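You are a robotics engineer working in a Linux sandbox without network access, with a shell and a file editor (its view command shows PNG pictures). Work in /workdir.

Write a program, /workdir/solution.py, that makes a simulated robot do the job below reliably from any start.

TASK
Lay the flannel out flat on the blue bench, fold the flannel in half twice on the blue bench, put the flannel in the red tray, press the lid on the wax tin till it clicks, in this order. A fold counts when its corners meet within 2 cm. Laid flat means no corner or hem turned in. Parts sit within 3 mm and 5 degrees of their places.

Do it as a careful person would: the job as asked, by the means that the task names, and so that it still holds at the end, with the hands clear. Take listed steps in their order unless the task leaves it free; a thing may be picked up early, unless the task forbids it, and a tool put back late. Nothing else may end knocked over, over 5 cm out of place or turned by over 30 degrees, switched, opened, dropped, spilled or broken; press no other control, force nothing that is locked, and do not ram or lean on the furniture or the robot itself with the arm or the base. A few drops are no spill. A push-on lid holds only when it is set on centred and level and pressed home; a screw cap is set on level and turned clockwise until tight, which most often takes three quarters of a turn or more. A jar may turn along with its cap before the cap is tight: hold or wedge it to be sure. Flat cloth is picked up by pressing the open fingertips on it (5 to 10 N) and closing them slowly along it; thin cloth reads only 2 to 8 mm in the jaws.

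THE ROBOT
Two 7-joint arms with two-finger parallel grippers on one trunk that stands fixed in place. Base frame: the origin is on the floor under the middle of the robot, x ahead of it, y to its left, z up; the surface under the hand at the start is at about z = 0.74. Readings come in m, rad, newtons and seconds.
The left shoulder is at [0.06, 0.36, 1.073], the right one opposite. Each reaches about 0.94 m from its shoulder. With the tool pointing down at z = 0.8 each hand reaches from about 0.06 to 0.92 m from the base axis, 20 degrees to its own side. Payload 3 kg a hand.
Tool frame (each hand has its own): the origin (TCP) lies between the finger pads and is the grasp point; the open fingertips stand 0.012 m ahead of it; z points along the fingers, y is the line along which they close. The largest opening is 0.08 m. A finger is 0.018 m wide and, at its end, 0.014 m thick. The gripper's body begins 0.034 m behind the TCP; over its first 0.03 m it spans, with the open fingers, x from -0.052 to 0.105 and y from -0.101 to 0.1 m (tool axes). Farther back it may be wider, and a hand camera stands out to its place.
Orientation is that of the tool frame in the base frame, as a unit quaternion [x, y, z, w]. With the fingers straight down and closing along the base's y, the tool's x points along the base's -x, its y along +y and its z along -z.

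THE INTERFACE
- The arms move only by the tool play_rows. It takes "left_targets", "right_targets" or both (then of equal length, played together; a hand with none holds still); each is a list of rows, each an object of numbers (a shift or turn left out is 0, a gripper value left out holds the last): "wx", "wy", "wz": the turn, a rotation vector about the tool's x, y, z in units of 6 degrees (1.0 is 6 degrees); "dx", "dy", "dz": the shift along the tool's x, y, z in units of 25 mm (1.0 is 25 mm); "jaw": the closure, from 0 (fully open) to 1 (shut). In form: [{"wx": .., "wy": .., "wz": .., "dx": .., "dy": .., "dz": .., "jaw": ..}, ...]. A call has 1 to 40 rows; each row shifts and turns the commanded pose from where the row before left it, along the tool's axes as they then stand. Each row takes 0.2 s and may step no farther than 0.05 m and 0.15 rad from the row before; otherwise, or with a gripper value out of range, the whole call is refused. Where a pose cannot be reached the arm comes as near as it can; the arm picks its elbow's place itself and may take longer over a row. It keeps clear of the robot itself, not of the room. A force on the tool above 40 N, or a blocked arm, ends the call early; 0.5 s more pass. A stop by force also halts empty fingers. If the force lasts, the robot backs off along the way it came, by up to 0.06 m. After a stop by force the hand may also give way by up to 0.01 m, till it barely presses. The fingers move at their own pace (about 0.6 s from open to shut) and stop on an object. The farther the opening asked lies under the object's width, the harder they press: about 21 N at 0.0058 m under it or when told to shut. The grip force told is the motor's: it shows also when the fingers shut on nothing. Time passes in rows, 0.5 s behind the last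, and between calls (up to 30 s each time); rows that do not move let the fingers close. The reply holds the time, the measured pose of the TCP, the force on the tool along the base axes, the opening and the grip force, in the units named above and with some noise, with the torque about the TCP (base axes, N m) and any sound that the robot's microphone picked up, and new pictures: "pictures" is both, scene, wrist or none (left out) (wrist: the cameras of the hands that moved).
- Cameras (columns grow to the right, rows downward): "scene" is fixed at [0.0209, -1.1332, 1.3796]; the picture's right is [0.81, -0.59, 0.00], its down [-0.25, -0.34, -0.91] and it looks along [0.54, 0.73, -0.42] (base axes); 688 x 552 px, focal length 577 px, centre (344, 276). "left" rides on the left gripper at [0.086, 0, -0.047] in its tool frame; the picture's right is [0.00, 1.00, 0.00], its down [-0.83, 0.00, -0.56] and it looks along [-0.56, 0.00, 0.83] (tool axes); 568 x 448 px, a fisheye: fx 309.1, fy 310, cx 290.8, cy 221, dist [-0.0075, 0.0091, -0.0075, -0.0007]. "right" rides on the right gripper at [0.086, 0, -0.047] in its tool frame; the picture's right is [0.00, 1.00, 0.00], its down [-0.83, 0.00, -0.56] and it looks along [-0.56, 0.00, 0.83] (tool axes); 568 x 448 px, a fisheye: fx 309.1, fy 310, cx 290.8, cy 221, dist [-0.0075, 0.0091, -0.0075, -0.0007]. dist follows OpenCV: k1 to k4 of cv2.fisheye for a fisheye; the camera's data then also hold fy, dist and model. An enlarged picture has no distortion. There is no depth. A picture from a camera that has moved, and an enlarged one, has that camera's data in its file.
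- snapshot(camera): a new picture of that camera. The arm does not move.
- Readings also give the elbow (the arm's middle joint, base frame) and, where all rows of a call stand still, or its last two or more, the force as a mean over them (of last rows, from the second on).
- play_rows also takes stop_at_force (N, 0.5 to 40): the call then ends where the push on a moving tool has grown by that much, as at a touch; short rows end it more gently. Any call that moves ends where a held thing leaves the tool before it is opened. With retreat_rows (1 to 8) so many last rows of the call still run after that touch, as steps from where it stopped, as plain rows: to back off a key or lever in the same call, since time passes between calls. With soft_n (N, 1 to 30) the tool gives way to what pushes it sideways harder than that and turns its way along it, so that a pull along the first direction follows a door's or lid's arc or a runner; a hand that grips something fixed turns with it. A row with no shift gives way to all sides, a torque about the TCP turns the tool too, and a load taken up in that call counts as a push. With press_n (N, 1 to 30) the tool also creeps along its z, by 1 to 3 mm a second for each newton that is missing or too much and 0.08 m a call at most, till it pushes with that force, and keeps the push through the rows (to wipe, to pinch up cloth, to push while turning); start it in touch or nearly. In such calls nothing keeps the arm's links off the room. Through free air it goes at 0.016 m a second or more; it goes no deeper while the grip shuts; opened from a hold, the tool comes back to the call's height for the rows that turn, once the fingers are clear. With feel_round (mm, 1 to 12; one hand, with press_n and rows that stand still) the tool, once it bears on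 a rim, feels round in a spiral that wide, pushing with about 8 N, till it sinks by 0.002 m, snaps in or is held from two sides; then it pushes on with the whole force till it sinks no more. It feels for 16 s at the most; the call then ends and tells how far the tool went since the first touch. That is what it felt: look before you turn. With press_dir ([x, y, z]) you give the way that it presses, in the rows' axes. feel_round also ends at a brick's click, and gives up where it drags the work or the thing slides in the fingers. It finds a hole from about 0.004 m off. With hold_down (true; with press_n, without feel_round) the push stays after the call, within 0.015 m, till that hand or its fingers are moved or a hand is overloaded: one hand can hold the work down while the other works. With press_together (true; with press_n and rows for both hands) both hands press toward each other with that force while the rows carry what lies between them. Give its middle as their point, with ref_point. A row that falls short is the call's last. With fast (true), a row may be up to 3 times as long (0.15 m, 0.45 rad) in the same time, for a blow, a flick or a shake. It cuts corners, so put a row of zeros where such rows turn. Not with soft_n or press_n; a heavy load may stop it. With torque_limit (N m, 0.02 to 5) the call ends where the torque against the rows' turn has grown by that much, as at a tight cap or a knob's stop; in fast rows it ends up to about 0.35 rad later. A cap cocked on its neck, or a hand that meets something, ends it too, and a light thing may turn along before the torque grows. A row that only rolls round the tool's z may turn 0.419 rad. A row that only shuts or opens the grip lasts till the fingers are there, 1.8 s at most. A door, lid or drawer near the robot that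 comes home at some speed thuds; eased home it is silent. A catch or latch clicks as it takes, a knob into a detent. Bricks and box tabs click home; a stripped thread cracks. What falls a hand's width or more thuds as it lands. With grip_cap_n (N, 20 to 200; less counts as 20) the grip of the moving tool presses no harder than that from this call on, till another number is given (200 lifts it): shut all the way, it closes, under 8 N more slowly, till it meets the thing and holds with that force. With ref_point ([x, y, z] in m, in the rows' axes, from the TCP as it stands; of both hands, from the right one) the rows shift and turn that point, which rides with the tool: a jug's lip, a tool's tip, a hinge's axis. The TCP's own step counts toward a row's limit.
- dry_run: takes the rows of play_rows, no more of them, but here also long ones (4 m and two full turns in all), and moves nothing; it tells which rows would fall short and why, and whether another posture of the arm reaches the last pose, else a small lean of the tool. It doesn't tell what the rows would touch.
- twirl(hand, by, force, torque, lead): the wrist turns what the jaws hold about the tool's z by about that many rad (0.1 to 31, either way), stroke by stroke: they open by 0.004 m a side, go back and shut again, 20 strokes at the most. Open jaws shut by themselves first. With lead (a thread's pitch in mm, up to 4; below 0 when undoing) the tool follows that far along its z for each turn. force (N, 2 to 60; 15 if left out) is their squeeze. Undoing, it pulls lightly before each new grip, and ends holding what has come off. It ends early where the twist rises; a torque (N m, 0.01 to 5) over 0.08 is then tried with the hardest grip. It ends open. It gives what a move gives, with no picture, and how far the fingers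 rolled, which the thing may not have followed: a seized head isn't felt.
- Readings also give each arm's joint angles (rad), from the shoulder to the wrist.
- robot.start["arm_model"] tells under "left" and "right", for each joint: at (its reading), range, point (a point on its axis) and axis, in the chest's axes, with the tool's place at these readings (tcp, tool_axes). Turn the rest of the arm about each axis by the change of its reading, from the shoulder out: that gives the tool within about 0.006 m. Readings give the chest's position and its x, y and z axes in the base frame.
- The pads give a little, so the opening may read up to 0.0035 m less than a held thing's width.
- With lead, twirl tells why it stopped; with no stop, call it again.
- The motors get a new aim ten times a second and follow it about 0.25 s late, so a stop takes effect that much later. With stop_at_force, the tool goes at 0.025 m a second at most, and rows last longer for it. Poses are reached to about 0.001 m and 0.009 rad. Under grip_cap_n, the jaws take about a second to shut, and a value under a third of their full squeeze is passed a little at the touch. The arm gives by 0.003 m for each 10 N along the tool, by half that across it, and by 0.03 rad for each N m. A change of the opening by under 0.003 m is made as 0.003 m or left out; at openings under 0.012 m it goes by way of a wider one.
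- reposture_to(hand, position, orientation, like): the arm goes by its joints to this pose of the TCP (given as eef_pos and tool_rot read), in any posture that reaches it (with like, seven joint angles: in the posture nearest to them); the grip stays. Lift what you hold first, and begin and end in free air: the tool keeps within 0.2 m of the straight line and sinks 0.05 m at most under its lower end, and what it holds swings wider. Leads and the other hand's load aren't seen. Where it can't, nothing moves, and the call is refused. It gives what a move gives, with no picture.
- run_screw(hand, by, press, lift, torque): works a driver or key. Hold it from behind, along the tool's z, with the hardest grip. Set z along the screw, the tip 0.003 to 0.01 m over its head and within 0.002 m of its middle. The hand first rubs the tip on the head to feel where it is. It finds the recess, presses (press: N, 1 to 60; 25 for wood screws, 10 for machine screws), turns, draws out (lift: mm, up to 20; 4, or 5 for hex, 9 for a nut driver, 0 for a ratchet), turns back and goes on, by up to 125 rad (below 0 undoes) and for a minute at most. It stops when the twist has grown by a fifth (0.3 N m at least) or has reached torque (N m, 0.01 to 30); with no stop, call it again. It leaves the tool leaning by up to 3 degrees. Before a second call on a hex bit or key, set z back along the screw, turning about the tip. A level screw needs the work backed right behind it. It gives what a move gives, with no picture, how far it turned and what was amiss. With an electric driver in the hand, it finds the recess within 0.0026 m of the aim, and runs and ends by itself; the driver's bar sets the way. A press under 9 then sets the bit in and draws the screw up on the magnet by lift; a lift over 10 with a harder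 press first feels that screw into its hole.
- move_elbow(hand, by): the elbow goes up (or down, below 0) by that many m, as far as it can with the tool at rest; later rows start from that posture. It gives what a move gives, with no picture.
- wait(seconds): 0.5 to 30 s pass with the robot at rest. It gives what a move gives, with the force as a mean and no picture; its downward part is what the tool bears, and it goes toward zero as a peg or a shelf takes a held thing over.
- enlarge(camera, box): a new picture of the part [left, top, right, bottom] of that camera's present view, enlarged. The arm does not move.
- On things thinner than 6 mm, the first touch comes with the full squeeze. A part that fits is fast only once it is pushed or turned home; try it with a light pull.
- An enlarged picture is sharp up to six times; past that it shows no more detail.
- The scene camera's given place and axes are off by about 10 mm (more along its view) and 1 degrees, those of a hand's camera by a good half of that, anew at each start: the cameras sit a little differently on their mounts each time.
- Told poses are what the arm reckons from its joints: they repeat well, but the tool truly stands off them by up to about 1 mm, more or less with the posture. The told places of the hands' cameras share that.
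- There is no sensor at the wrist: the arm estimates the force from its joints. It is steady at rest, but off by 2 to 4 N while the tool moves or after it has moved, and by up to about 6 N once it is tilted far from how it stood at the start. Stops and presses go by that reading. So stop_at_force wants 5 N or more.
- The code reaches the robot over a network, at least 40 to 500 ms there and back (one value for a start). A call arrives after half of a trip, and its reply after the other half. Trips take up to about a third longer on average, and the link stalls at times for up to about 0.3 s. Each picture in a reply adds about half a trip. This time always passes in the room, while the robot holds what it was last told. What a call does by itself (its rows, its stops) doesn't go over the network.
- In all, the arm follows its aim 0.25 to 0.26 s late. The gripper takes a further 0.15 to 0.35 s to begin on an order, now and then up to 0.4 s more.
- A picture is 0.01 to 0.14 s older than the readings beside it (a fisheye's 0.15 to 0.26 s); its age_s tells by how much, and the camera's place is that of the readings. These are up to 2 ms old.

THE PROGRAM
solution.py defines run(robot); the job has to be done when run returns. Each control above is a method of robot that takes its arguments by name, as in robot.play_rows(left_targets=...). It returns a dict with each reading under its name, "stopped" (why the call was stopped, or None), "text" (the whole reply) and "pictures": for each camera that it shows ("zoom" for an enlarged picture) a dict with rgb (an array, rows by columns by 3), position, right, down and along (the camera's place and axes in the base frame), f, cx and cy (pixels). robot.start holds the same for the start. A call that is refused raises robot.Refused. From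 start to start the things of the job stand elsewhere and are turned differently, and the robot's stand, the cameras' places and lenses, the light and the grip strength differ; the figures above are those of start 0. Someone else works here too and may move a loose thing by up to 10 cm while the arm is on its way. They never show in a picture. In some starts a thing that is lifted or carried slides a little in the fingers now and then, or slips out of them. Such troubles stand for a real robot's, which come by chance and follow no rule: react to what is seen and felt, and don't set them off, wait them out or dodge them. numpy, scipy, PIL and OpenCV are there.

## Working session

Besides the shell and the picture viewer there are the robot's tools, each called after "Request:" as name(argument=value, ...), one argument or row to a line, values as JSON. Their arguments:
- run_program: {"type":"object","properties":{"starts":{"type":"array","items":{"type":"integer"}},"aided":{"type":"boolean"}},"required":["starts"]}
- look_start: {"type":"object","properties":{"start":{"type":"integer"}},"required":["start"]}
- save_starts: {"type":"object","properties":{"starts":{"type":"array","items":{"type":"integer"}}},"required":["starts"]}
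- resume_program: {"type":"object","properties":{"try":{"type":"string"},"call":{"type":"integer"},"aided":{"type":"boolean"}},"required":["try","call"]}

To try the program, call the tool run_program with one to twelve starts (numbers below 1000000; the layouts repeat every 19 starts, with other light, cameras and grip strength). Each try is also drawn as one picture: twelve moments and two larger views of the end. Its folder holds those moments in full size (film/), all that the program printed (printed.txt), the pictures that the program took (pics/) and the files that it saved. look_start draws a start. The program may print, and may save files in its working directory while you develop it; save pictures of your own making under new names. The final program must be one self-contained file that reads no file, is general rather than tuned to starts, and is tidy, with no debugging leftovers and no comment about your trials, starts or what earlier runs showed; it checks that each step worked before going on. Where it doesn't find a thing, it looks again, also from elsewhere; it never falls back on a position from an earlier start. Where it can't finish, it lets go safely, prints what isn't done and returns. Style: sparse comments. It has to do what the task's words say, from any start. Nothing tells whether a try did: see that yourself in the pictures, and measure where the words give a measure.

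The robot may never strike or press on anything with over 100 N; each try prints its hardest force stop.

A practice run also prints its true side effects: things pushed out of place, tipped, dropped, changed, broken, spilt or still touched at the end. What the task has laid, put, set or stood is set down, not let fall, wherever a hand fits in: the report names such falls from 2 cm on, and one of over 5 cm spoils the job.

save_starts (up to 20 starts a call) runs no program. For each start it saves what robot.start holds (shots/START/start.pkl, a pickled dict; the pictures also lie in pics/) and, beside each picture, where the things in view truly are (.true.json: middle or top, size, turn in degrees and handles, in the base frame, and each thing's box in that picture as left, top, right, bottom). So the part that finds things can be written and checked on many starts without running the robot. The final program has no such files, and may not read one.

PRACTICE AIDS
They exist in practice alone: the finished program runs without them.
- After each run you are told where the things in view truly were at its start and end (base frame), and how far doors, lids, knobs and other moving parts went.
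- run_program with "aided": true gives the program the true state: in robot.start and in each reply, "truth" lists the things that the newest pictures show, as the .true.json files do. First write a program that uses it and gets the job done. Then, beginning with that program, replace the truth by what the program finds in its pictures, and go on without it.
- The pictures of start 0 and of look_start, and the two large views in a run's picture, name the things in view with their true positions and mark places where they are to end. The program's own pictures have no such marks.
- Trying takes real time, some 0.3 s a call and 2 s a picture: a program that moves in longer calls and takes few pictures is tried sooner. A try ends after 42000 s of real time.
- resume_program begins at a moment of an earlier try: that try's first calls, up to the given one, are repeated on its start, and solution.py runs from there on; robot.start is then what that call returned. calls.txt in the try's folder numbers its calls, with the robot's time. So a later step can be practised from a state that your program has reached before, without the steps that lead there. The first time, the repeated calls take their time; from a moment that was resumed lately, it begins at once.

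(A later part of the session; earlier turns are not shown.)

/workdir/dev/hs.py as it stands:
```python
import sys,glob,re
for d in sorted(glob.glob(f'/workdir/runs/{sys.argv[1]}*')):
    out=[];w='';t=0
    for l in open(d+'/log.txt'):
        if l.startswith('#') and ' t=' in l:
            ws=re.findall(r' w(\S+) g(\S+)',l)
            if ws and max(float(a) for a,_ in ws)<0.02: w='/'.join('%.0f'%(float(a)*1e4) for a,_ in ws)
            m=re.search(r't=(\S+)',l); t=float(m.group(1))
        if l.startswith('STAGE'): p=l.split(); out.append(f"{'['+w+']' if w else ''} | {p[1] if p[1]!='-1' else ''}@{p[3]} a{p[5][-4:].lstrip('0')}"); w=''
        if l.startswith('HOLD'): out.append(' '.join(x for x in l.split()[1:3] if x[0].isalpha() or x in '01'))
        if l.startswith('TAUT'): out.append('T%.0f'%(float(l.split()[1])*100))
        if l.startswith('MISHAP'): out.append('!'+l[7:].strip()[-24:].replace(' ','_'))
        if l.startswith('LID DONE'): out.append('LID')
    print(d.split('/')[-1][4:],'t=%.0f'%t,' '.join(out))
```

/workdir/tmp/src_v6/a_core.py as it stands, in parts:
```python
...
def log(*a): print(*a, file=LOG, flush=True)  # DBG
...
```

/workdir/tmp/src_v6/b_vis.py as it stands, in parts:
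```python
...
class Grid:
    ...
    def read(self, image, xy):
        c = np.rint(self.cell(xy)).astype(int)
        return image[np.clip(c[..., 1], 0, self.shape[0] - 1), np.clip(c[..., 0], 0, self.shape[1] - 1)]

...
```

View /workdir/tmp/a.png

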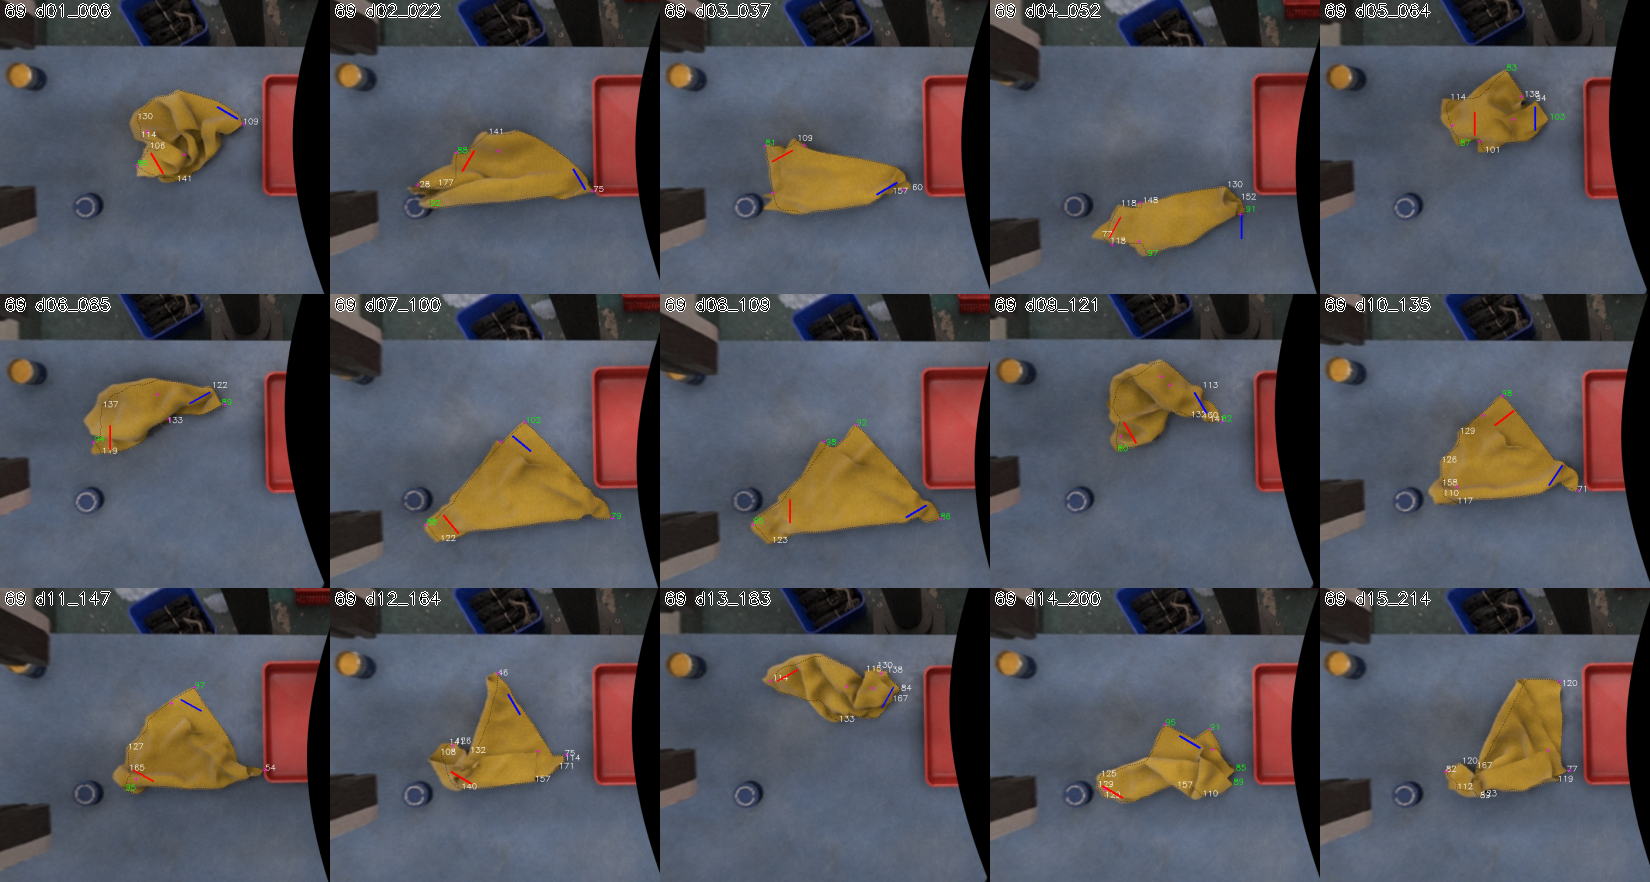

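View /workdir/tmp/b.png

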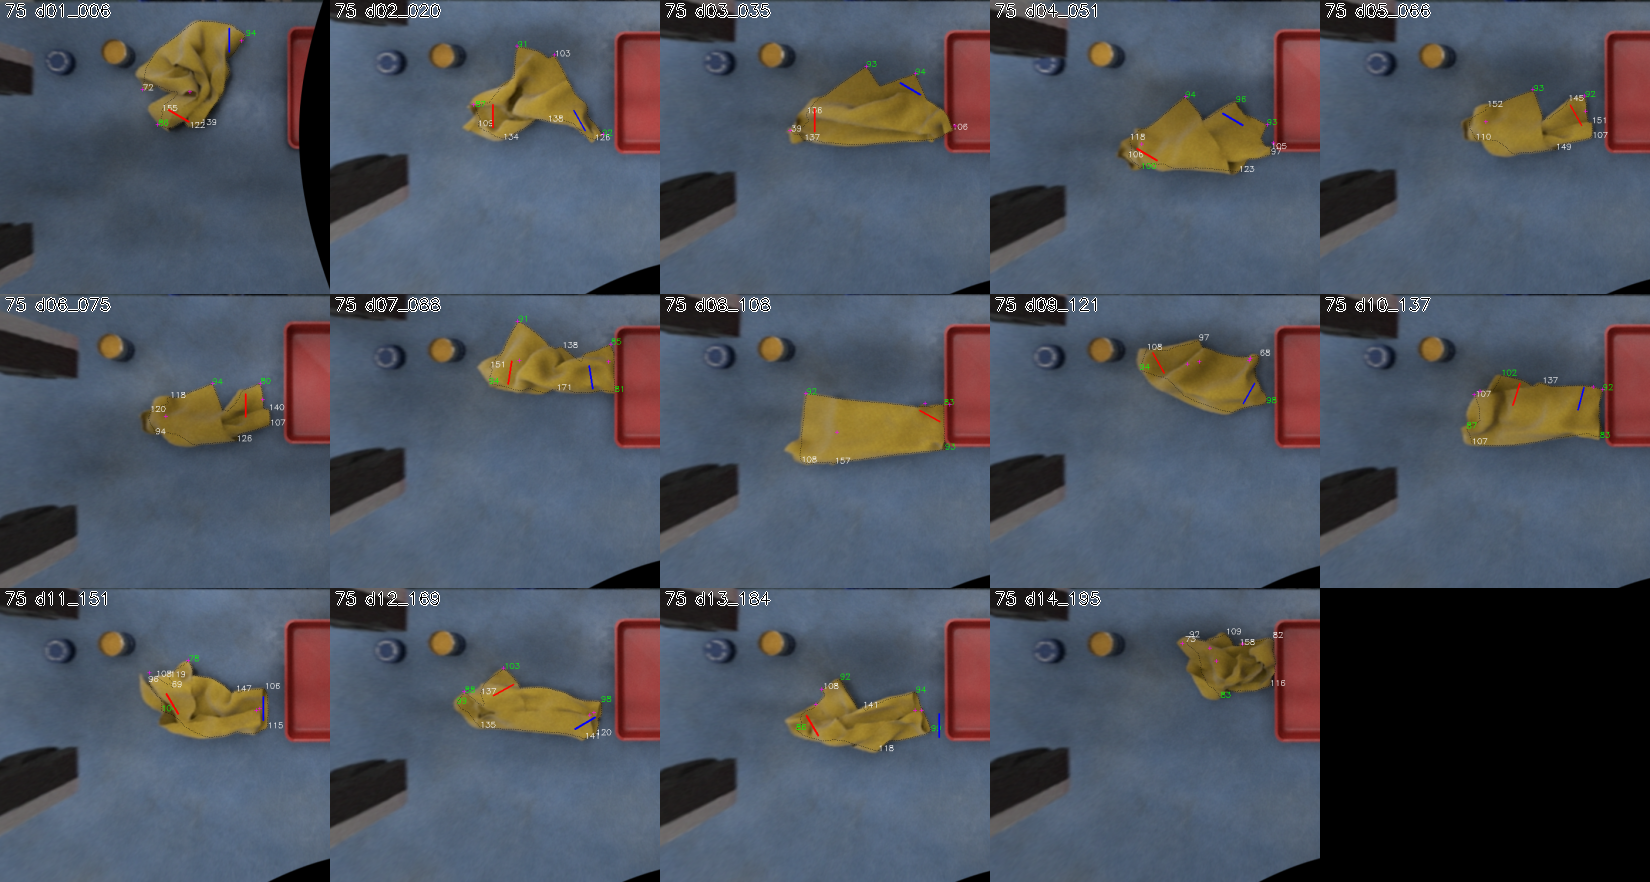

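View /workdir/tmp/c.png

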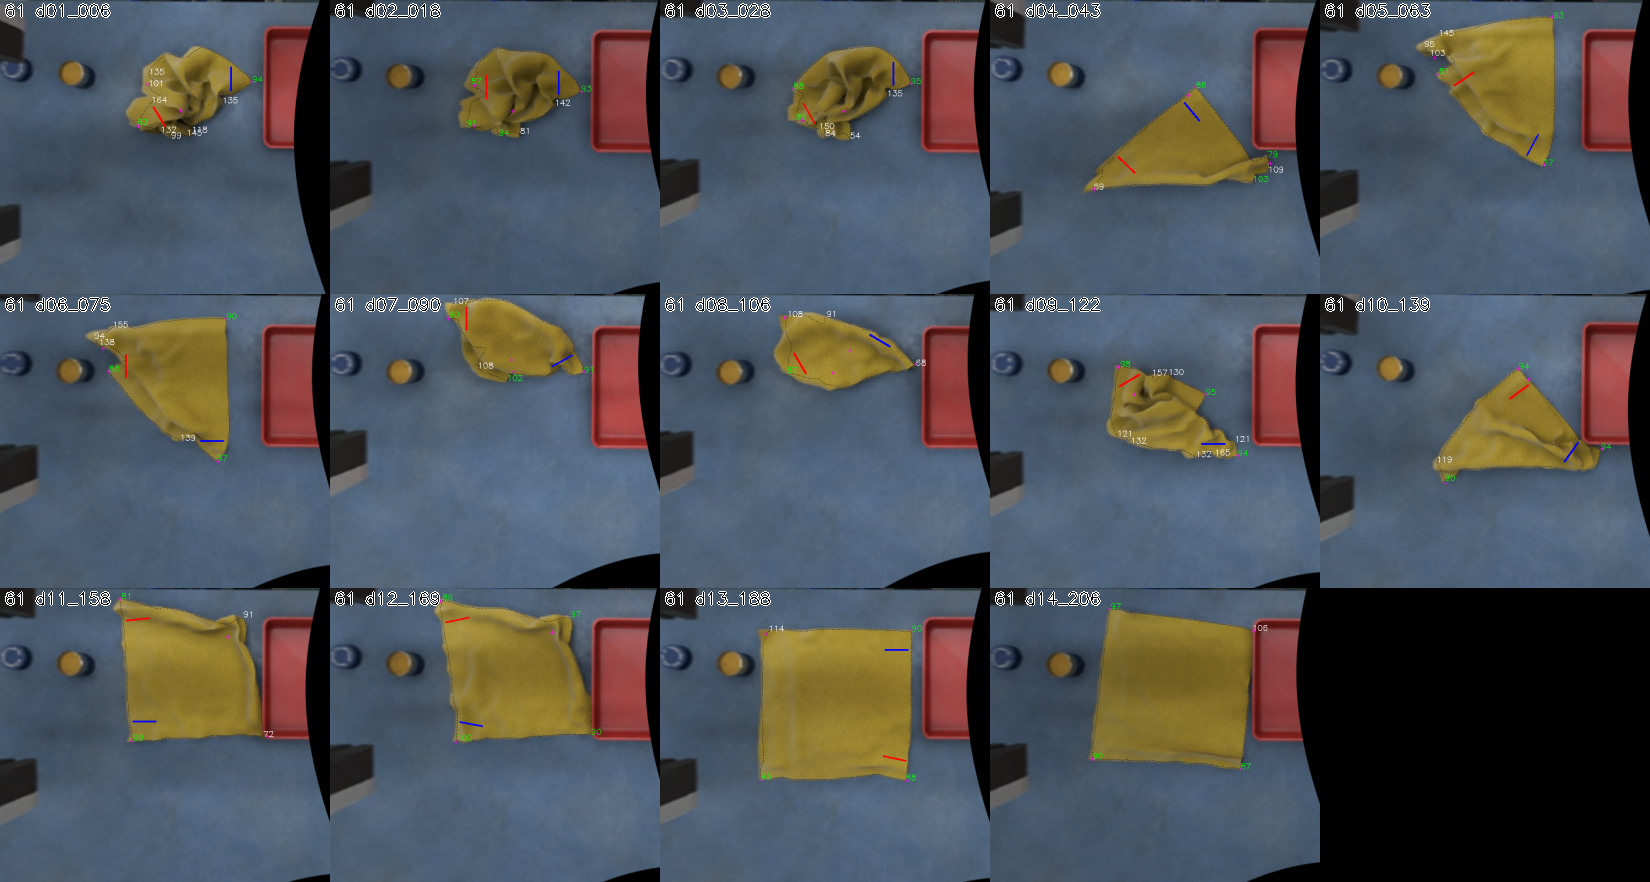

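```bash
cd /workdir; cat > dev/pm.py <<'EOF'
"""Pinch statistics: the readings before and after closing."""
import sys,re,glob
import numpy as np
rows=[]
for pre in sys.argv[1:]:
  for d in sorted(glob.glob(f'/workdir/runs/{pre}*')):
    L=open(d+'/log.txt').read().splitlines(); kind=None; seq=[]
    for l in L:
        if l.startswith('HOLD'): kind=' '.join(x for x in l.split()[1:3] if x[0].isalpha() or x in '01'); seq=[]; done=False
        m=re.match(r'#(\d+) (\S+) t=(\S+) real=(\S+) stop=(.*?) l:',l)
        if m and kind and not done:
            P=re.findall(r'([lr]):\[([^\]]*)\] F\[([^\]]*)\] w(\S+) g(\S+)',l)
            S=[(np.array(p.split(),float),np.array(F.split(','),float),float(w),float(g)) for h,p,F,w,g in P]
            seq.append((int(m[1]),m[5],S))
            if len(seq)>2 and min(s[2] for s in seq[-2][2])<0.012 and not kind.startswith('wipe'):
                done=True
                for i,h in enumerate('lr'):
                    if seq[-2][2][i][2]<0.012:
                        b,c,a=(seq[k][2][i] for k in (-3,-2,-1))
                        rows.append((d.split('/')[-1].replace('start',''),seq[-2][0],kind,h,b,c,a,seq[-2][1]))
import pickle; pickle.dump(rows,open('/workdir/tmp/pm.pkl','wb'))
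def show(r):
    d,n,kind,h,b,c,a,st=r
    print(f'{d} #{n} {kind:10s} {h} xy {b[0][0]:.2f} {b[0][1]:.2f} yaw {b[0][3]:.0f} z {1e3*(b[0][2]-.754):.1f} Fz {b[1][2]:.1f} w {b[2]*1e3:.0f}| closed z {1e3*(c[0][2]-.754):.1f} F {c[1].round(0)} w {c[2]*1e3:.1f} | up w {a[2]*1e3:.1f}', st[:30] if st!='None' else '')
miss=[r for r in rows if r[6][2]<0.0012]
print(len(rows),len(miss))
for r in miss: show(r)
print()
good=[r for r in rows if r[6][2]>=0.0012]
for k in sorted({r[2] for r in rows}): print(k,sum(r[2]==k for r in rows),sum(r[2]==k for r in miss))
for name,R in (('good',good),('miss',miss)):
    print(name,'Fz before',np.percentile([r[4][1][2] for r in R],[5,25,50,75,95]).round(1),'after',np.percentile([r[5][1][2] for r in R],[5,25,50,75,95]).round(1),'z',np.percentile([1e3*(r[4][0][2]-.754) for r in R],[5,25,50,75,95]).round(1))
EOF
python3 dev/pm.py 025 035 045
```

```text
623 33
025_20 #228 rim        r xy 0.43 -0.17 yaw 30 z -0.4 Fz 6.2 w 19| closed z -0.3 F [0. 1. 6.] w 0.0 | up w 0.0 
025_21 #29 rim        r xy 0.53 -0.14 yaw 0 z 0.7 Fz 7.8 w 45| closed z 1.0 F [2. 2. 6.] w 0.0 | up w 0.0 
025_21 #59 rim        l xy 0.45 -0.02 yaw -30 z 0.1 Fz 5.7 w 19| closed z 0.2 F [ 2. -0.  5.] w 0.0 | up w 0.0 
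025_25 #11 rim        l xy 0.53 -0.05 yaw -60 z 0.5 Fz 7.0 w 45| closed z 0.6 F [ 1. -2.  6.] w 0.0 | up w 0.0 
025_28 #12 rim        r xy 0.50 -0.21 yaw 90 z 11.2 Fz 6.5 w 45| closed z 9.1 F [-0.  0. -0.] w 0.0 | up w 0.0 
025_37 #248 whole      l xy 0.36 0.11 yaw -90 z -0.4 Fz 4.1 w 24| closed z 0.1 F [ 0. -2. -0.] w 0.0 | up w 0.0 stopped in row 2 (left hand): 
035_40 #63 hem        l xy 0.49 -0.04 yaw -41 z 2.1 Fz 6.3 w 45| closed z 2.1 F [2. 1. 6.] w 0.0 | up w 0.0 
035_40 #75 hem        l xy 0.48 -0.06 yaw -39 z 2.0 Fz 7.0 w 45| closed z 2.1 F [ 2. -0.  6.] w 0.0 | up w 0.0 
035_41 #152 rim        l xy 0.68 -0.07 yaw -120 z 2.0 Fz 6.7 w 45| closed z 2.2 F [-1.  0.  6.] w 0.0 | up w 0.0 
035_41 #162 rim        l xy 0.67 -0.07 yaw -120 z 3.9 Fz 5.8 w 45| closed z 3.8 F [-0. -0.  6.] w 0.0 | up w 0.0 
035_42 #13 rim        l xy 0.43 0.02 yaw -90 z 0.5 Fz 6.9 w 45| closed z 0.5 F [ 1. -1.  6.] w 0.0 | up w 0.0 
035_42 #108 hem        r xy 0.59 0.01 yaw 177 z 0.1 Fz 7.1 w 45| closed z 0.6 F [1. 2. 8.] w 8.1 | up w 0.0 
035_43 #12 rim        r xy 0.54 -0.19 yaw 150 z 4.5 Fz 7.1 w 45| closed z 4.6 F [0. 2. 5.] w 0.0 | up w 0.0 
035_43 #136 rim        l xy 0.44 0.27 yaw -30 z 8.8 Fz 7.0 w 44| closed z 9.0 F [0. 1. 9.] w 0.0 | up w 0.0 
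035_44 #27 rim        r xy 0.48 -0.19 yaw 60 z 0.3 Fz 7.5 w 45| closed z 0.7 F [-2. -1.  7.] w 0.0 | up w 0.0 
035_44 #131 rim        l xy 0.57 -0.03 yaw -150 z 1.7 Fz 6.4 w 45| closed z 1.9 F [-2.  1.  8.] w 0.0 | up w 0.0 
035_45 #60 rim        l xy 0.49 -0.08 yaw -30 z 0.2 Fz 6.7 w 45| closed z 0.3 F [-0. -1.  8.] w 0.4 | up w 0.0 
035_52 #162 shake right r xy 0.56 -0.14 yaw 60 z 3.6 Fz 7.1 w 45| closed z 3.5 F [-2. -2. 10.] w 0.0 | up w 0.0 
035_55 #15 rim        l xy 0.33 -0.04 yaw -30 z 0.3 Fz 6.0 w 45| closed z 0.4 F [1. 1. 5.] w 0.0 | up w 0.0 
035_55 #29 rim        l xy 0.35 -0.03 yaw -60 z 0.9 Fz 6.8 w 45| closed z 0.9 F [2. 1. 7.] w 0.0 | up w 0.0 
045_60 #32 rim        l xy 0.57 -0.07 yaw -30 z 0.2 Fz 7.5 w 45| closed z 0.6 F [-1. -2.  6.] w 0.0 | up w 0.0 
045_61 #13 rim        r xy 0.51 -0.12 yaw 120 z 4.9 Fz 5.9 w 45| closed z 5.2 F [0. 3. 5.] w 0.3 | up w 0.0 
045_61 #23 rim        l xy 0.43 0.03 yaw -90 z 1.3 Fz 8.1 w 44| closed z 1.4 F [2. 1. 8.] w 0.0 | up w 0.0 
045_61 #69 whole      r xy 0.42 -0.16 yaw 35 z 0.8 Fz 7.3 w 45| closed z 0.9 F [-2.  3.  5.] w 0.0 | up w 0.0 
045_61 #164 hem        r xy 0.32 -0.17 yaw 6 z 0.6 Fz 6.1 w 45| closed z 0.7 F [-0.  1.  6.] w 0.0 | up w 0.0 
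045_63 #110 fold 0     r xy 0.56 -0.23 yaw 89 z -0.7 Fz 8.7 w 36| closed z -0.5 F [-0.  2.  6.] w 0.0 | up w 0.0 
045_66 #126 rim        l xy 0.60 -0.08 yaw -150 z 0.1 Fz 6.0 w 45| closed z 0.3 F [ 2. -2.  8.] w 0.0 | up w 0.0 
045_69 #105 whole      l xy 0.58 -0.06 yaw -39 z 0.0 Fz 6.3 w 45| closed z 0.0 F [0. 1. 5.] w 0.0 | up w 0.0 
045_69 #140 hem        r xy 0.52 -0.07 yaw 39 z 0.4 Fz 5.5 w 45| closed z 0.4 F [ 1. -1.  5.] w 0.0 | up w 0.0 
045_73 #24 rim        r xy 0.33 -0.17 yaw 0 z 0.0 Fz 3.2 w 39| closed z 0.1 F [-0. -1.  6.] w 0.0 | up w 0.0 
045_73 #39 rim        l xy 0.32 -0.15 yaw -30 z 0.6 Fz 4.3 w 45| closed z 0.5 F [1. 0. 4.] w 0.0 | up w 0.0 
045_74 #65 whole      r xy 0.37 -0.16 yaw 90 z 0.3 Fz 4.5 w 45| closed z 0.3 F [-1.  1.  6.] w 0.0 | up w 0.0 
045_75 #72 shake right r xy 0.50 0.09 yaw 120 z 3.3 Fz 6.4 w 45| closed z 3.5 F [ 3. -0.  6.] w 0.0 | up w 0.0 

fold 0 78 1
fold 1 33 0
hem 129 5
rim 255 21
shake left 4 0
shake right 21 2
stow 5 0
whole 96 4
whole again 2 0
good Fz before [ 4.6  6.3  7.1  8.  12.3] after [ 4.   5.9  6.8  8.  11.8] z [-0.5 -0.1  0.3  1.1  3.9]
miss Fz before [4.2 6.  6.5 7.1 7.9] after [2.2 5.1 6.  7.  8.7] z [-0.4  0.2  0.6  2.   6.5]
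```

```bash
cd /workdir; for r in 025 035; do python3 dev/hs.py $r | sed 's/@[0-9]* //g; s/!the_flannel_has_moved/!mv/g; s/!a_pinch_has_missed/!ms/g; s/!and_has_lost_the_flannel/!lost/g; s/!_layer_has_stayed_behind/!lay/g' | tr -s ' ' | cut -c1-520; done
```

```text
start20 t=610 | a.33 rim T27 [18/31] | a.60 hem T16 [115/130] | a.76 whole T25 [131/133] | 0a1.02 fold 0 [25/25] | 1a.50 fold 1 [38/25] | a.31 rim T30 [23/41] | a.46 hem T20 [124/133] | a.86 hem T24 [124/133] | 0a1.02 fold 0 [25/25] | 1a.49 fold 1 [23/25] | a.31 rim T30 [25/23] | a.48 rim T21 [23/27] | a.53 rim !ms LID
start21 t=565 | a.26 rim T26 [40/24] | a.30 rim !ms [56/0] | a.29 rim T21 [24/32] | a.54 rim !ms [0/36] | a.52 rim T44 [28/24] | a.47 hem T21 [124/132] | a.43 hem T21 [136/132] | 0a.97 fold 0 !lay [24/24] | a.78 hem T24 [136/132] | a.96 whole T25 [136/132] | 0a1.00 fold 0 [24/24] | 1a.49 fold 1 [40/24] | a.26 rim T17 LID
start25 t=560 | a.29 rim !ms [0/32] | a.28 rim T25 [40/32] | a.45 rim T37 [40/22] | a.41 hem T20 [130/126] | a.43 rim T22 [29/32] | a.41 rim T35 [40/29] | a.64 hem T23 [126/130] | 0a.97 fold 0 !lay [29/29] | a.77 whole T25 [133/126] | 0a.98 fold 0 [25/25] | 1a.50 fold 1 [29/29] | a.30 rim T29 [25/25] | a.38 rim T24 LID
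start28 t=588 | a.25 rim !ms [43/0] | a.26 rim T18 [34/27] | a.53 hem T22 [129/125] | a.92 whole T25 [132/133] | 0a1.01 fold 0 [27/27] | 1a.50 fold 1 [34/27] | a.29 rim T25 !lost [0/25] | a.23 rim T27 [24/22] | a.50 hem T22 [129/125] | a.98 wipe [0/0] | a.93 whole T26 [125/133] | 0a1.01 fold 0 [27/27] | 1a.50 fold 1 LID
start32 t=548 | a.31 rim T25 [54/105] | a.54 whole T25 [135/127] | 0a1.00 fold 0 [27/27] | 1a.50 fold 1 !lay [46/27] | a.40 rim T33 [24/27] | a.59 hem T17 [132/127] | a.99 wipe [0/0] | a.89 whole T26 [132/124] | a.97 whole T25 [124/127] | a.97 whole T26 [32/124] | 0a1.02 fold 0 !lay [27/27] | a.80 whole T25 [124/124] | a1.00 whole T25 LID
start37 t=594 | a.30 rim !an_arm_fell_short [24/132] | a.25 rim T25 [46/40] | a.32 rim T21 [26/44] | a.50 hem T20 [134/130] | a.74 whole T25 [134/130] | a.84 whole T25 [134/132] | a.97 whole T25 [132/132] | a.90 whole T25 [132/132] | 0a1.00 fold 0 !lay [24/26] | a.79 whole T25 [134/132] | a.90 whole T26 [132/132] | 0a1.01 fold 0 !lay [24/26] | a.79 whole !ms LID
start38 t=578 | a.29 rim T24 [24/24] | a.66 whole T24 [125/128] | a.94 whole again T24 [132/130] | 0a1.01 fold 0 [26/26] | 1a.50 fold 1 [44/48] | 2a.26 stow | a.27 rim T18 [24/26] | a.31 rim T39 [26/22] | a.47 hem T19 [132/132] | a.46 rim T38 [22/26] | a.48 hem T23 [132/130] | a.46 hem T23 [125/132] | 0a.99 fold 0 [26/26] | 1a.50 fold 1 !lay
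start39 t=187 | a.33 rim T27 [18/31] | a.51 rim T35 [27/27] | a.40 rim !mv | a.40 rim !mv | a.40 rim !mv | a.40 rim !mv | a.40 rim !mv | a.39 shake right !mv | a.39 shake right !mv | a.40 shake right !mv | a.39 shake right !mv | a.39 shake right !mv | a.39 shake right !mv | a.39 shake right !mv
start40 t=503 | a.26 rim T31 [54/29] | a.42 rim T40 [25/25] | a.43 hem T17 [126/130] | a.39 hem !ms [0/25] | a.41 hem !ms [0/133] | a.42 rim T25 [25/25] | a.64 hem T14 [133/130] | a.87 whole T25 [130/133] | 0a1.02 fold 0 [25/25] | 1a.50 hem T25 [122/126] | 0a1.02 fold 0 [25/25] | 1a.50 fold 1 !lay [32/22] | a.43 rim T33 [25/40] | a.33 rim T22
start41 t=454 | a.25 rim !lost [0/26] | a.21 shake right | a.16 shake right | a.18 shake right | a.16 shake right | a.21 rim T27 [19/19] | a.49 rim T26 [22/33] | a.46 shake right | a.20 shake right | a.12 shake right | a.19 shake right | a.22 rim !ms [0/30] | a.21 rim !ms [0/44] | a.22 rim !_is_now_the_measured_one
start42 t=495 | a.27 rim !ms [0/36] | a.30 rim !an_arm_fell_short [26/42] | a.26 rim T30 [36/44] | a.35 rim T21 [26/40] | a.59 rim T43 [25/26] | a.50 hem T22 [130/127] | a.99 hem !ms [23/0] | a.96 wipe [0/0] | a.88 hem T22 [133/123] | 0a.99 fold 0 [29/27] | 1a.50 fold 1 !lost [47/8] | a.43 rim T33 [26/27] | a.70 hem T20 [126/126] | a.98 wipe
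start43 t=545 | a.28 rim !ms [27/0] | a.30 rim T26 [27/27] | a.65 hem T15 [140/125] | a.88 hem T25 [132/133] | 0a1.01 fold 0 [25/27] | 1a.50 fold 1 [43/45] | 2a.26 stow | a.26 rim !ms [0/25] | a.24 rim !n_the_way_of_the_fingers | a.24 shake left | a.22 shake right | a.15 shake right | a.23 rim T28 [22/42] | a.52 hem T24
start44 t=573 | a.29 rim T25 [18/32] | a.59 rim !ms [29/0] | a.55 rim T32 [43/23] | a.42 rim T27 [23/22] | a.76 hem T22 [124/124] | 0a1.00 fold 0 [25/25] | 1a.49 fold 1 [22/38] | a.27 rim !ms [0/18] | a.25 rim T16 [22/40] | a.29 rim T34 [22/23] | a.47 rim T20 [20/31] | a.63 hem T19 [133/133] | a.95 hem T22 [131/133] | 0a1.02 fold 0
start45 t=465 | a.25 rim T19 [52/24] | a.29 rim !lost [32/0] | a.22 rim T29 [36/32] | a.32 rim !ms [0/80] | a.32 rim T20 [64/28] | a.44 rim T23 [24/28] | a.60 rim T26 [44/28] | a.65 hem T22 [128/128] | a.94 hem T24 [124/124] | a.96 whole T25 [128/128] | 0a1.03 fold 0 [28/24] | 1a.49 fold 1 !an_arm_fell_short
start47 t=525 | a.25 rim T18 [29/25] | a.51 hem T18 [126/130] | a.83 hem T25 [133/133] | a1.00 wipe [0/0] | a.93 whole T26 [126/130] | 0a.98 fold 0 [25/25] | 1a.49 fold 1 [36/50] | 2a.26 stow | a.21 shake left | a.22 rim T25 [22/29] | a.44 hem T23 [122/119] | 0a.99 fold 0 [25/25] | 1a.51 fold 1 !lost [25/0] | a.45 hem T24
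start52 t=481 | a.22 rim T21 [19/25] | a.44 rim T27 [25/22] | a.72 hem T24 [129/130] | a.97 wipe [0/0] | a.90 whole T24 [133/133] | 0a.98 fold 0 [24/25] | 1a.50 fold 1 !lay [27/21] | a.43 rim T32 !lost [0/25] | a.23 shake right | a.18 shake right !ms | a.18 shake right | a.19 shake right | a.11 shake right | a.22 rim T21
start55 t=367 | a.32 rim !ms [0/63] | a.34 rim !ms [0/72] | a.34 rim T21 [40/16] | a.27 rim T23 [25/26] | a.68 rim T26 [25/25] | a.83 hem T26 [128/129] | a.92 hem T24 [131/125] | 0a1.02 fold 0 [26/26] | 1a.50 fold 1 !an_arm_fell_short
start56 t=576 | a.30 rim !an_arm_fell_short [23/25] | a.32 rim T26 [25/39] | a.50 hem T16 [133/129] | a.80 whole T24 [133/126] | a.90 whole T25 [133/131] | 0a1.00 fold 0 [25/25] | 1a.51 whole T26 [124/122] | a.93 hem T25 [133/126] | 0a1.02 fold 0 [25/25] | 1a.50 whole T26 [124/131] | a.90 whole T26 [133/133] | a.97 whole T25 [131/131] | 0a1.01 fold 0 [25/25] | 1a.50 whole T26
```

```bash
cd /workdir; cat > dev/fs.py <<'EOF'
import sys,re,glob
pat=sys.argv[1]
for pre in sys.argv[2:]:
  for d in sorted(glob.glob(f'/workdir/runs/{pre}*')):
    L=[l for l in open(d+'/log.txt').read().splitlines() if not l.startswith(('    TRUE','TRAY'))]
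    for i,l in enumerate(L):
        if l.startswith('MISHAP') and pat in l:
            print('==',d.split('/')[-1],[x for x in L[:i] if x.startswith('HOLD')][-1][:10])
            for x in L[i-3:i]:
                m=re.match(r'#(\d+) (\S+) t=(\S+) real=(\S+) stop=(.*?) l:',x)
                if m:
                    P=re.findall(r'([lr]):\[([^\]]*)\] F\[([^\]]*)\] w(\S+) g(\S+)',x)
                    print('  #%s t=%s'%(m[1],m[3]),*['%s %s w%.1f'%(h,' '.join('%.2f'%float(v) if k<3 else '%.0f'%float(v) for k,v in enumerate(p.split())),float(w)*1e3) for h,p,F,w,g in P],'' if m[5]=='None' else m[5][:95])
                else: print('  ',x[:200])
EOF
python3 dev/fs.py 'fell short' 045 035_start42 035_start56; python3 dev/fs.py 'lost the' 045 035_start41 035_start45 035_start52
```

```text
== 045_start69 HOLD rim  
  #172 t=370.7 l 0.51 -0.08 0.78 -60 -0 w2.7 r 0.66 -0.19 0.77 150 -0 w5.3 
  #173 t=372.5 l 0.52 -0.06 0.96 -60 -0 w2.7 r 0.67 -0.17 0.97 150 0 w4.2 
       TEXT left hand out of reach, approached as far as the arm can: row 5 (row 5: the arm would meet the other arm; short by 0.011 m and 0.0 rad)
== 045_start74 HOLD rim  
  #14 t=33.8 l 0.33 -0.04 0.78 0 -0 w2.6 r 0.52 -0.12 0.77 180 -0 w5.8 
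  #15 t=36.0 l 0.32 -0.05 0.96 0 -0 w2.6 r 0.52 -0.13 0.97 180 0 w5.8 
       TEXT left hand out of reach, approached as far as the arm can: row 5 (row 5: the arm would meet the other arm; short by 0.011 m and 0.0 rad)
== 045_start75 HOLD rim  
  #13 t=28.0 l 0.35 0.02 0.78 -90 -0 w2.7 r 0.50 -0.08 0.78 150 0 w2.8 
  #14 t=30.1 l 0.34 0.01 0.96 -90 -0 w2.7 r 0.49 -0.09 0.97 150 -0 w2.8 
       TEXT left hand out of reach, approached as far as the arm can: row 5 (row 5: the arm would meet the other arm; short by 0.011 m and 0.0 rad)
== 045_start75 HOLD hem  
  #143 t=341.5 l 0.48 0.09 0.78 -105 -0 w4.9 r 0.47 -0.04 0.78 72 -0 w2.7 
  #144 t=344.3 l 0.50 0.07 0.99 -104 0 w4.9 r 0.50 -0.07 1.01 73 -0 w2.7 
       TEXT left hand out of reach, approached as far as the arm can: row 6 (row 6: the arm would meet the other arm; short by 0.013 m and 0.0 rad)
== 035_start42 HOLD rim  
  #26 t=52.2 l 0.38 -0.00 0.78 -30 -0 w2.6 r 0.52 -0.09 0.78 180 -0 w4.2 
  #27 t=53.8 l 0.38 -0.01 0.87 -30 -0 w2.6 r 0.52 -0.09 0.90 180 0 w4.2 
       TEXT left hand out of reach, approached as far as the arm can: row 3 (row 3: the arm would meet the other arm; short by 0.022 m and 0.0 rad)
== 035_start56 HOLD rim  
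  #14 t=27.4 l 0.35 0.02 0.78 -90 -1 w2.3 r 0.49 -0.08 0.77 150 -0 w3.2 
  #15 t=29.4 l 0.34 0.01 0.95 -90 0 w2.3 r 0.49 -0.09 0.97 150 -0 w3.2 
       TEXT left hand out of reach, approached as far as the arm can: row 5 (row 5: the arm would meet the other arm; short by 0.021 m and 0.0 rad)
== 045_start61 HOLD rim  
  #83 t=179.3 l 0.57 -0.02 0.78 -180 0 w2.4 r 0.42 -0.19 0.78 90 -0 w2.1 
  #84 t=182.6 l 0.55 0.01 1.12 -139 -0 w2.4 r 0.55 -0.21 1.12 131 0 w2.1 
  #85 t=185.6 l 0.55 0.06 1.12 -139 -0 w2.4 r 0.55 -0.26 1.13 131 0 w0.3 stopped in row 12 (right hand): the force on the tool changed by as much as was asked; the comm
== 045_start61 HOLD rim  
  #97 t=220.1 l 0.39 0.02 0.78 -150 0 w3.2 r 0.31 -0.17 0.78 90 -0 w2.8 
  #98 t=224.1 l 0.55 0.01 1.12 -126 0 w3.2 r 0.55 -0.21 1.12 114 -0 w2.4 
  #99 t=228.4 l 0.55 0.10 1.12 -126 -0 w2.8 r 0.55 -0.30 1.12 114 0 w0.0 stopped in row 19 (right hand): the held thing left the tool; the commanded pose is now the mea
== 045_start69 HOLD rim  
   #77 dry 9 every row is in reach
   LAY way 1  [ 0.7   -0.072] 8 from [ 0.3287 -0.1242]
  #78 t=170.9 l 0.31 0.01 1.08 -87 0 w1.9 r 0.35 -0.26 1.08 93 -0 w0.0 
== 035_start41 HOLD rim  
  #11 t=28.5 l 0.55 -0.05 0.78 -90 -0 w7.8 r 0.55 -0.19 0.78 90 -1 w2.6 
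  #12 t=31.6 l 0.55 -0.03 1.12 -89 0 w7.8 r 0.55 -0.17 1.12 91 0 w2.6 
  #13 t=34.8 l 0.55 0.01 1.12 -89 0 w0.0 r 0.55 -0.21 1.12 91 0 w2.6 stopped in row 11 (right hand): the force on the tool changed by as much as was asked; the comm
== 035_start45 HOLD rim  
  #30 t=66.7 l 0.65 -0.05 0.78 -120 -0 w3.2 r 0.51 -0.15 0.78 30 -0 w2.4 
  #31 t=70.0 l 0.55 -0.01 1.12 -66 -0 w3.2 r 0.55 -0.19 1.13 84 -0 w2.4 
  #32 t=74.4 l 0.55 0.07 1.13 -66 -0 w3.2 r 0.55 -0.27 1.12 84 -0 w0.0 stopped in row 19 (right hand): the force on the tool changed by as much as was asked; the comm
== 035_start52 HOLD rim  
   #137 dry 10 every row is in reach
   LAY way 1  [ 0.748 -0.144] 13 from [ 0.3604 -0.2335]
  #138 t=294.1 l 0.32 -0.08 1.08 -118 0 w0.0 r 0.40 -0.39 1.08 92 -0 w2.5 
```

```bash
cd /workdir; cat > dev/rs.py <<'EOF'
"""Spreading rounds: kind, area before, widths, taut span, area after, rounds till flat."""
import sys,re,glob,numpy as np
R=[]
for pre in sys.argv[1:]:
  for d in sorted(glob.glob(f'/workdir/runs/{pre}*')):
    if d[-7:] in('start70','start71','start73','start39'): continue
    rs=[];cur=None;w=None
    for l in open(d+'/log.txt'):
        if l.startswith('STAGE'):
            p=l.split()
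            if cur: cur['after']=float(p[5]); cur['stage2']=int(p[1]); rs.append(cur)
            cur=dict(run=d.split('/')[-1].replace('start',''),call=int(p[3]),stage=int(p[1]),before=float(p[5]),kind=None,w=None,T=None,mis=None,way=None)
        if not cur: continue
        if l.startswith('HOLD'): cur['kind']=l.split()[1]
        if l.startswith('#') and ' t=' in l: w=[float(a)*1e3 for a,_ in re.findall(r' w(\S+) g(\S+)',l)]
        if l.startswith('TAUT'): cur['T']=float(l.split()[1]); cur['w']=w
        if l.startswith('LAY w'): cur['way']=l.split()[2]+('e' if 'edge' in l else '')
        if l.startswith('MISHAP'): cur['mis']=l[7:].strip()
    for i,r in enumerate(rs):
        n=[k for k in range(i,len(rs)) if rs[k]['after']>0.85]
        r['togo']=n[0]-i+1 if n else None
    R+=rs
ok=[r for r in R if r['T'] and not r['mis']]
for kind in ('rim','hem','whole'):
    for lo,hi in ((0,.36),(.36,.5),(.5,.85),(.85,2)):
        for name,f in (('thin',lambda w:max(w)<3.5),('one thick',lambda w:min(w)<3.5<=max(w)),('both',lambda w:min(w)>=3.5)):
            S=[r for r in ok if r['kind']==kind and lo<r['before']<=hi and f(r['w'])]
            if S: print(kind,lo,name,len(S),'mean %.2f'%np.mean([r['after'] for r in S]),' '.join('%.0f%s'%(100*r['after'],'*'*(r['stage2']==0)) for r in sorted(S,key=lambda r:r['after'])))
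EOF
python3 dev/rs.py 019 025 035 045
```

```text
rim 0 thin 32 mean 0.49 22 31 31 32 33 38 39 40 41 43 44 44 47 47 47 48 49 50 51 53 54 54 56 56 59 60 63 64 65 66 66 68
rim 0 one thick 30 mean 0.40 25 27 29 29 29 30 30 32 32 34 35 36 38 38 38 39 40 42 42 43 44 44 45 46 50 50 52 52 59 72
rim 0 both 11 mean 0.32 22 24 26 26 31 32 32 35 36 37 54
rim 0.36 thin 19 mean 0.58 36 41 43 43 46 48 51 53 59 60 60 63 64 70 70 72 72 76 79
rim 0.36 one thick 4 mean 0.42 30 33 41 64
rim 0.36 both 1 mean 0.54 54
rim 0.5 thin 7 mean 0.61 47 50 51 53 60 80 83
rim 0.5 one thick 4 mean 0.60 42 49 65 83
rim 0.85 thin 1 mean 0.68 68
hem 0 one thick 1 mean 0.36 36
hem 0.36 thin 19 mean 0.77 39 43 43 46 47 55 72 74 80 86 87 93 97* 98 99* 99 99* 100* 102*
hem 0.36 one thick 5 mean 0.50 43 46 48 56 56
hem 0.5 thin 25 mean 0.95 76 77 87 88 88 89 92 92 94 95 96 97* 97 98* 98 98* 99 99 99 99 100* 100 101* 102* 102*
hem 0.5 one thick 2 mean 0.74 66 83
hem 0.85 thin 11 mean 0.99 86 96 98 99* 99 100 101* 102* 102* 102* 102*
whole 0.36 thin 2 mean 0.96 90 101*
whole 0.5 thin 13 mean 0.96 84 90 90 93 94 97 98* 99* 100* 100* 100 102* 102*
whole 0.5 one thick 1 mean 0.76 76
whole 0.85 thin 25 mean 1.00 90 97 97 97 97 98* 98* 100* 100* 100* 100* 101* 101* 101* 101* 101* 101* 101* 101* 102* 102* 102* 102* 103* 103*
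```

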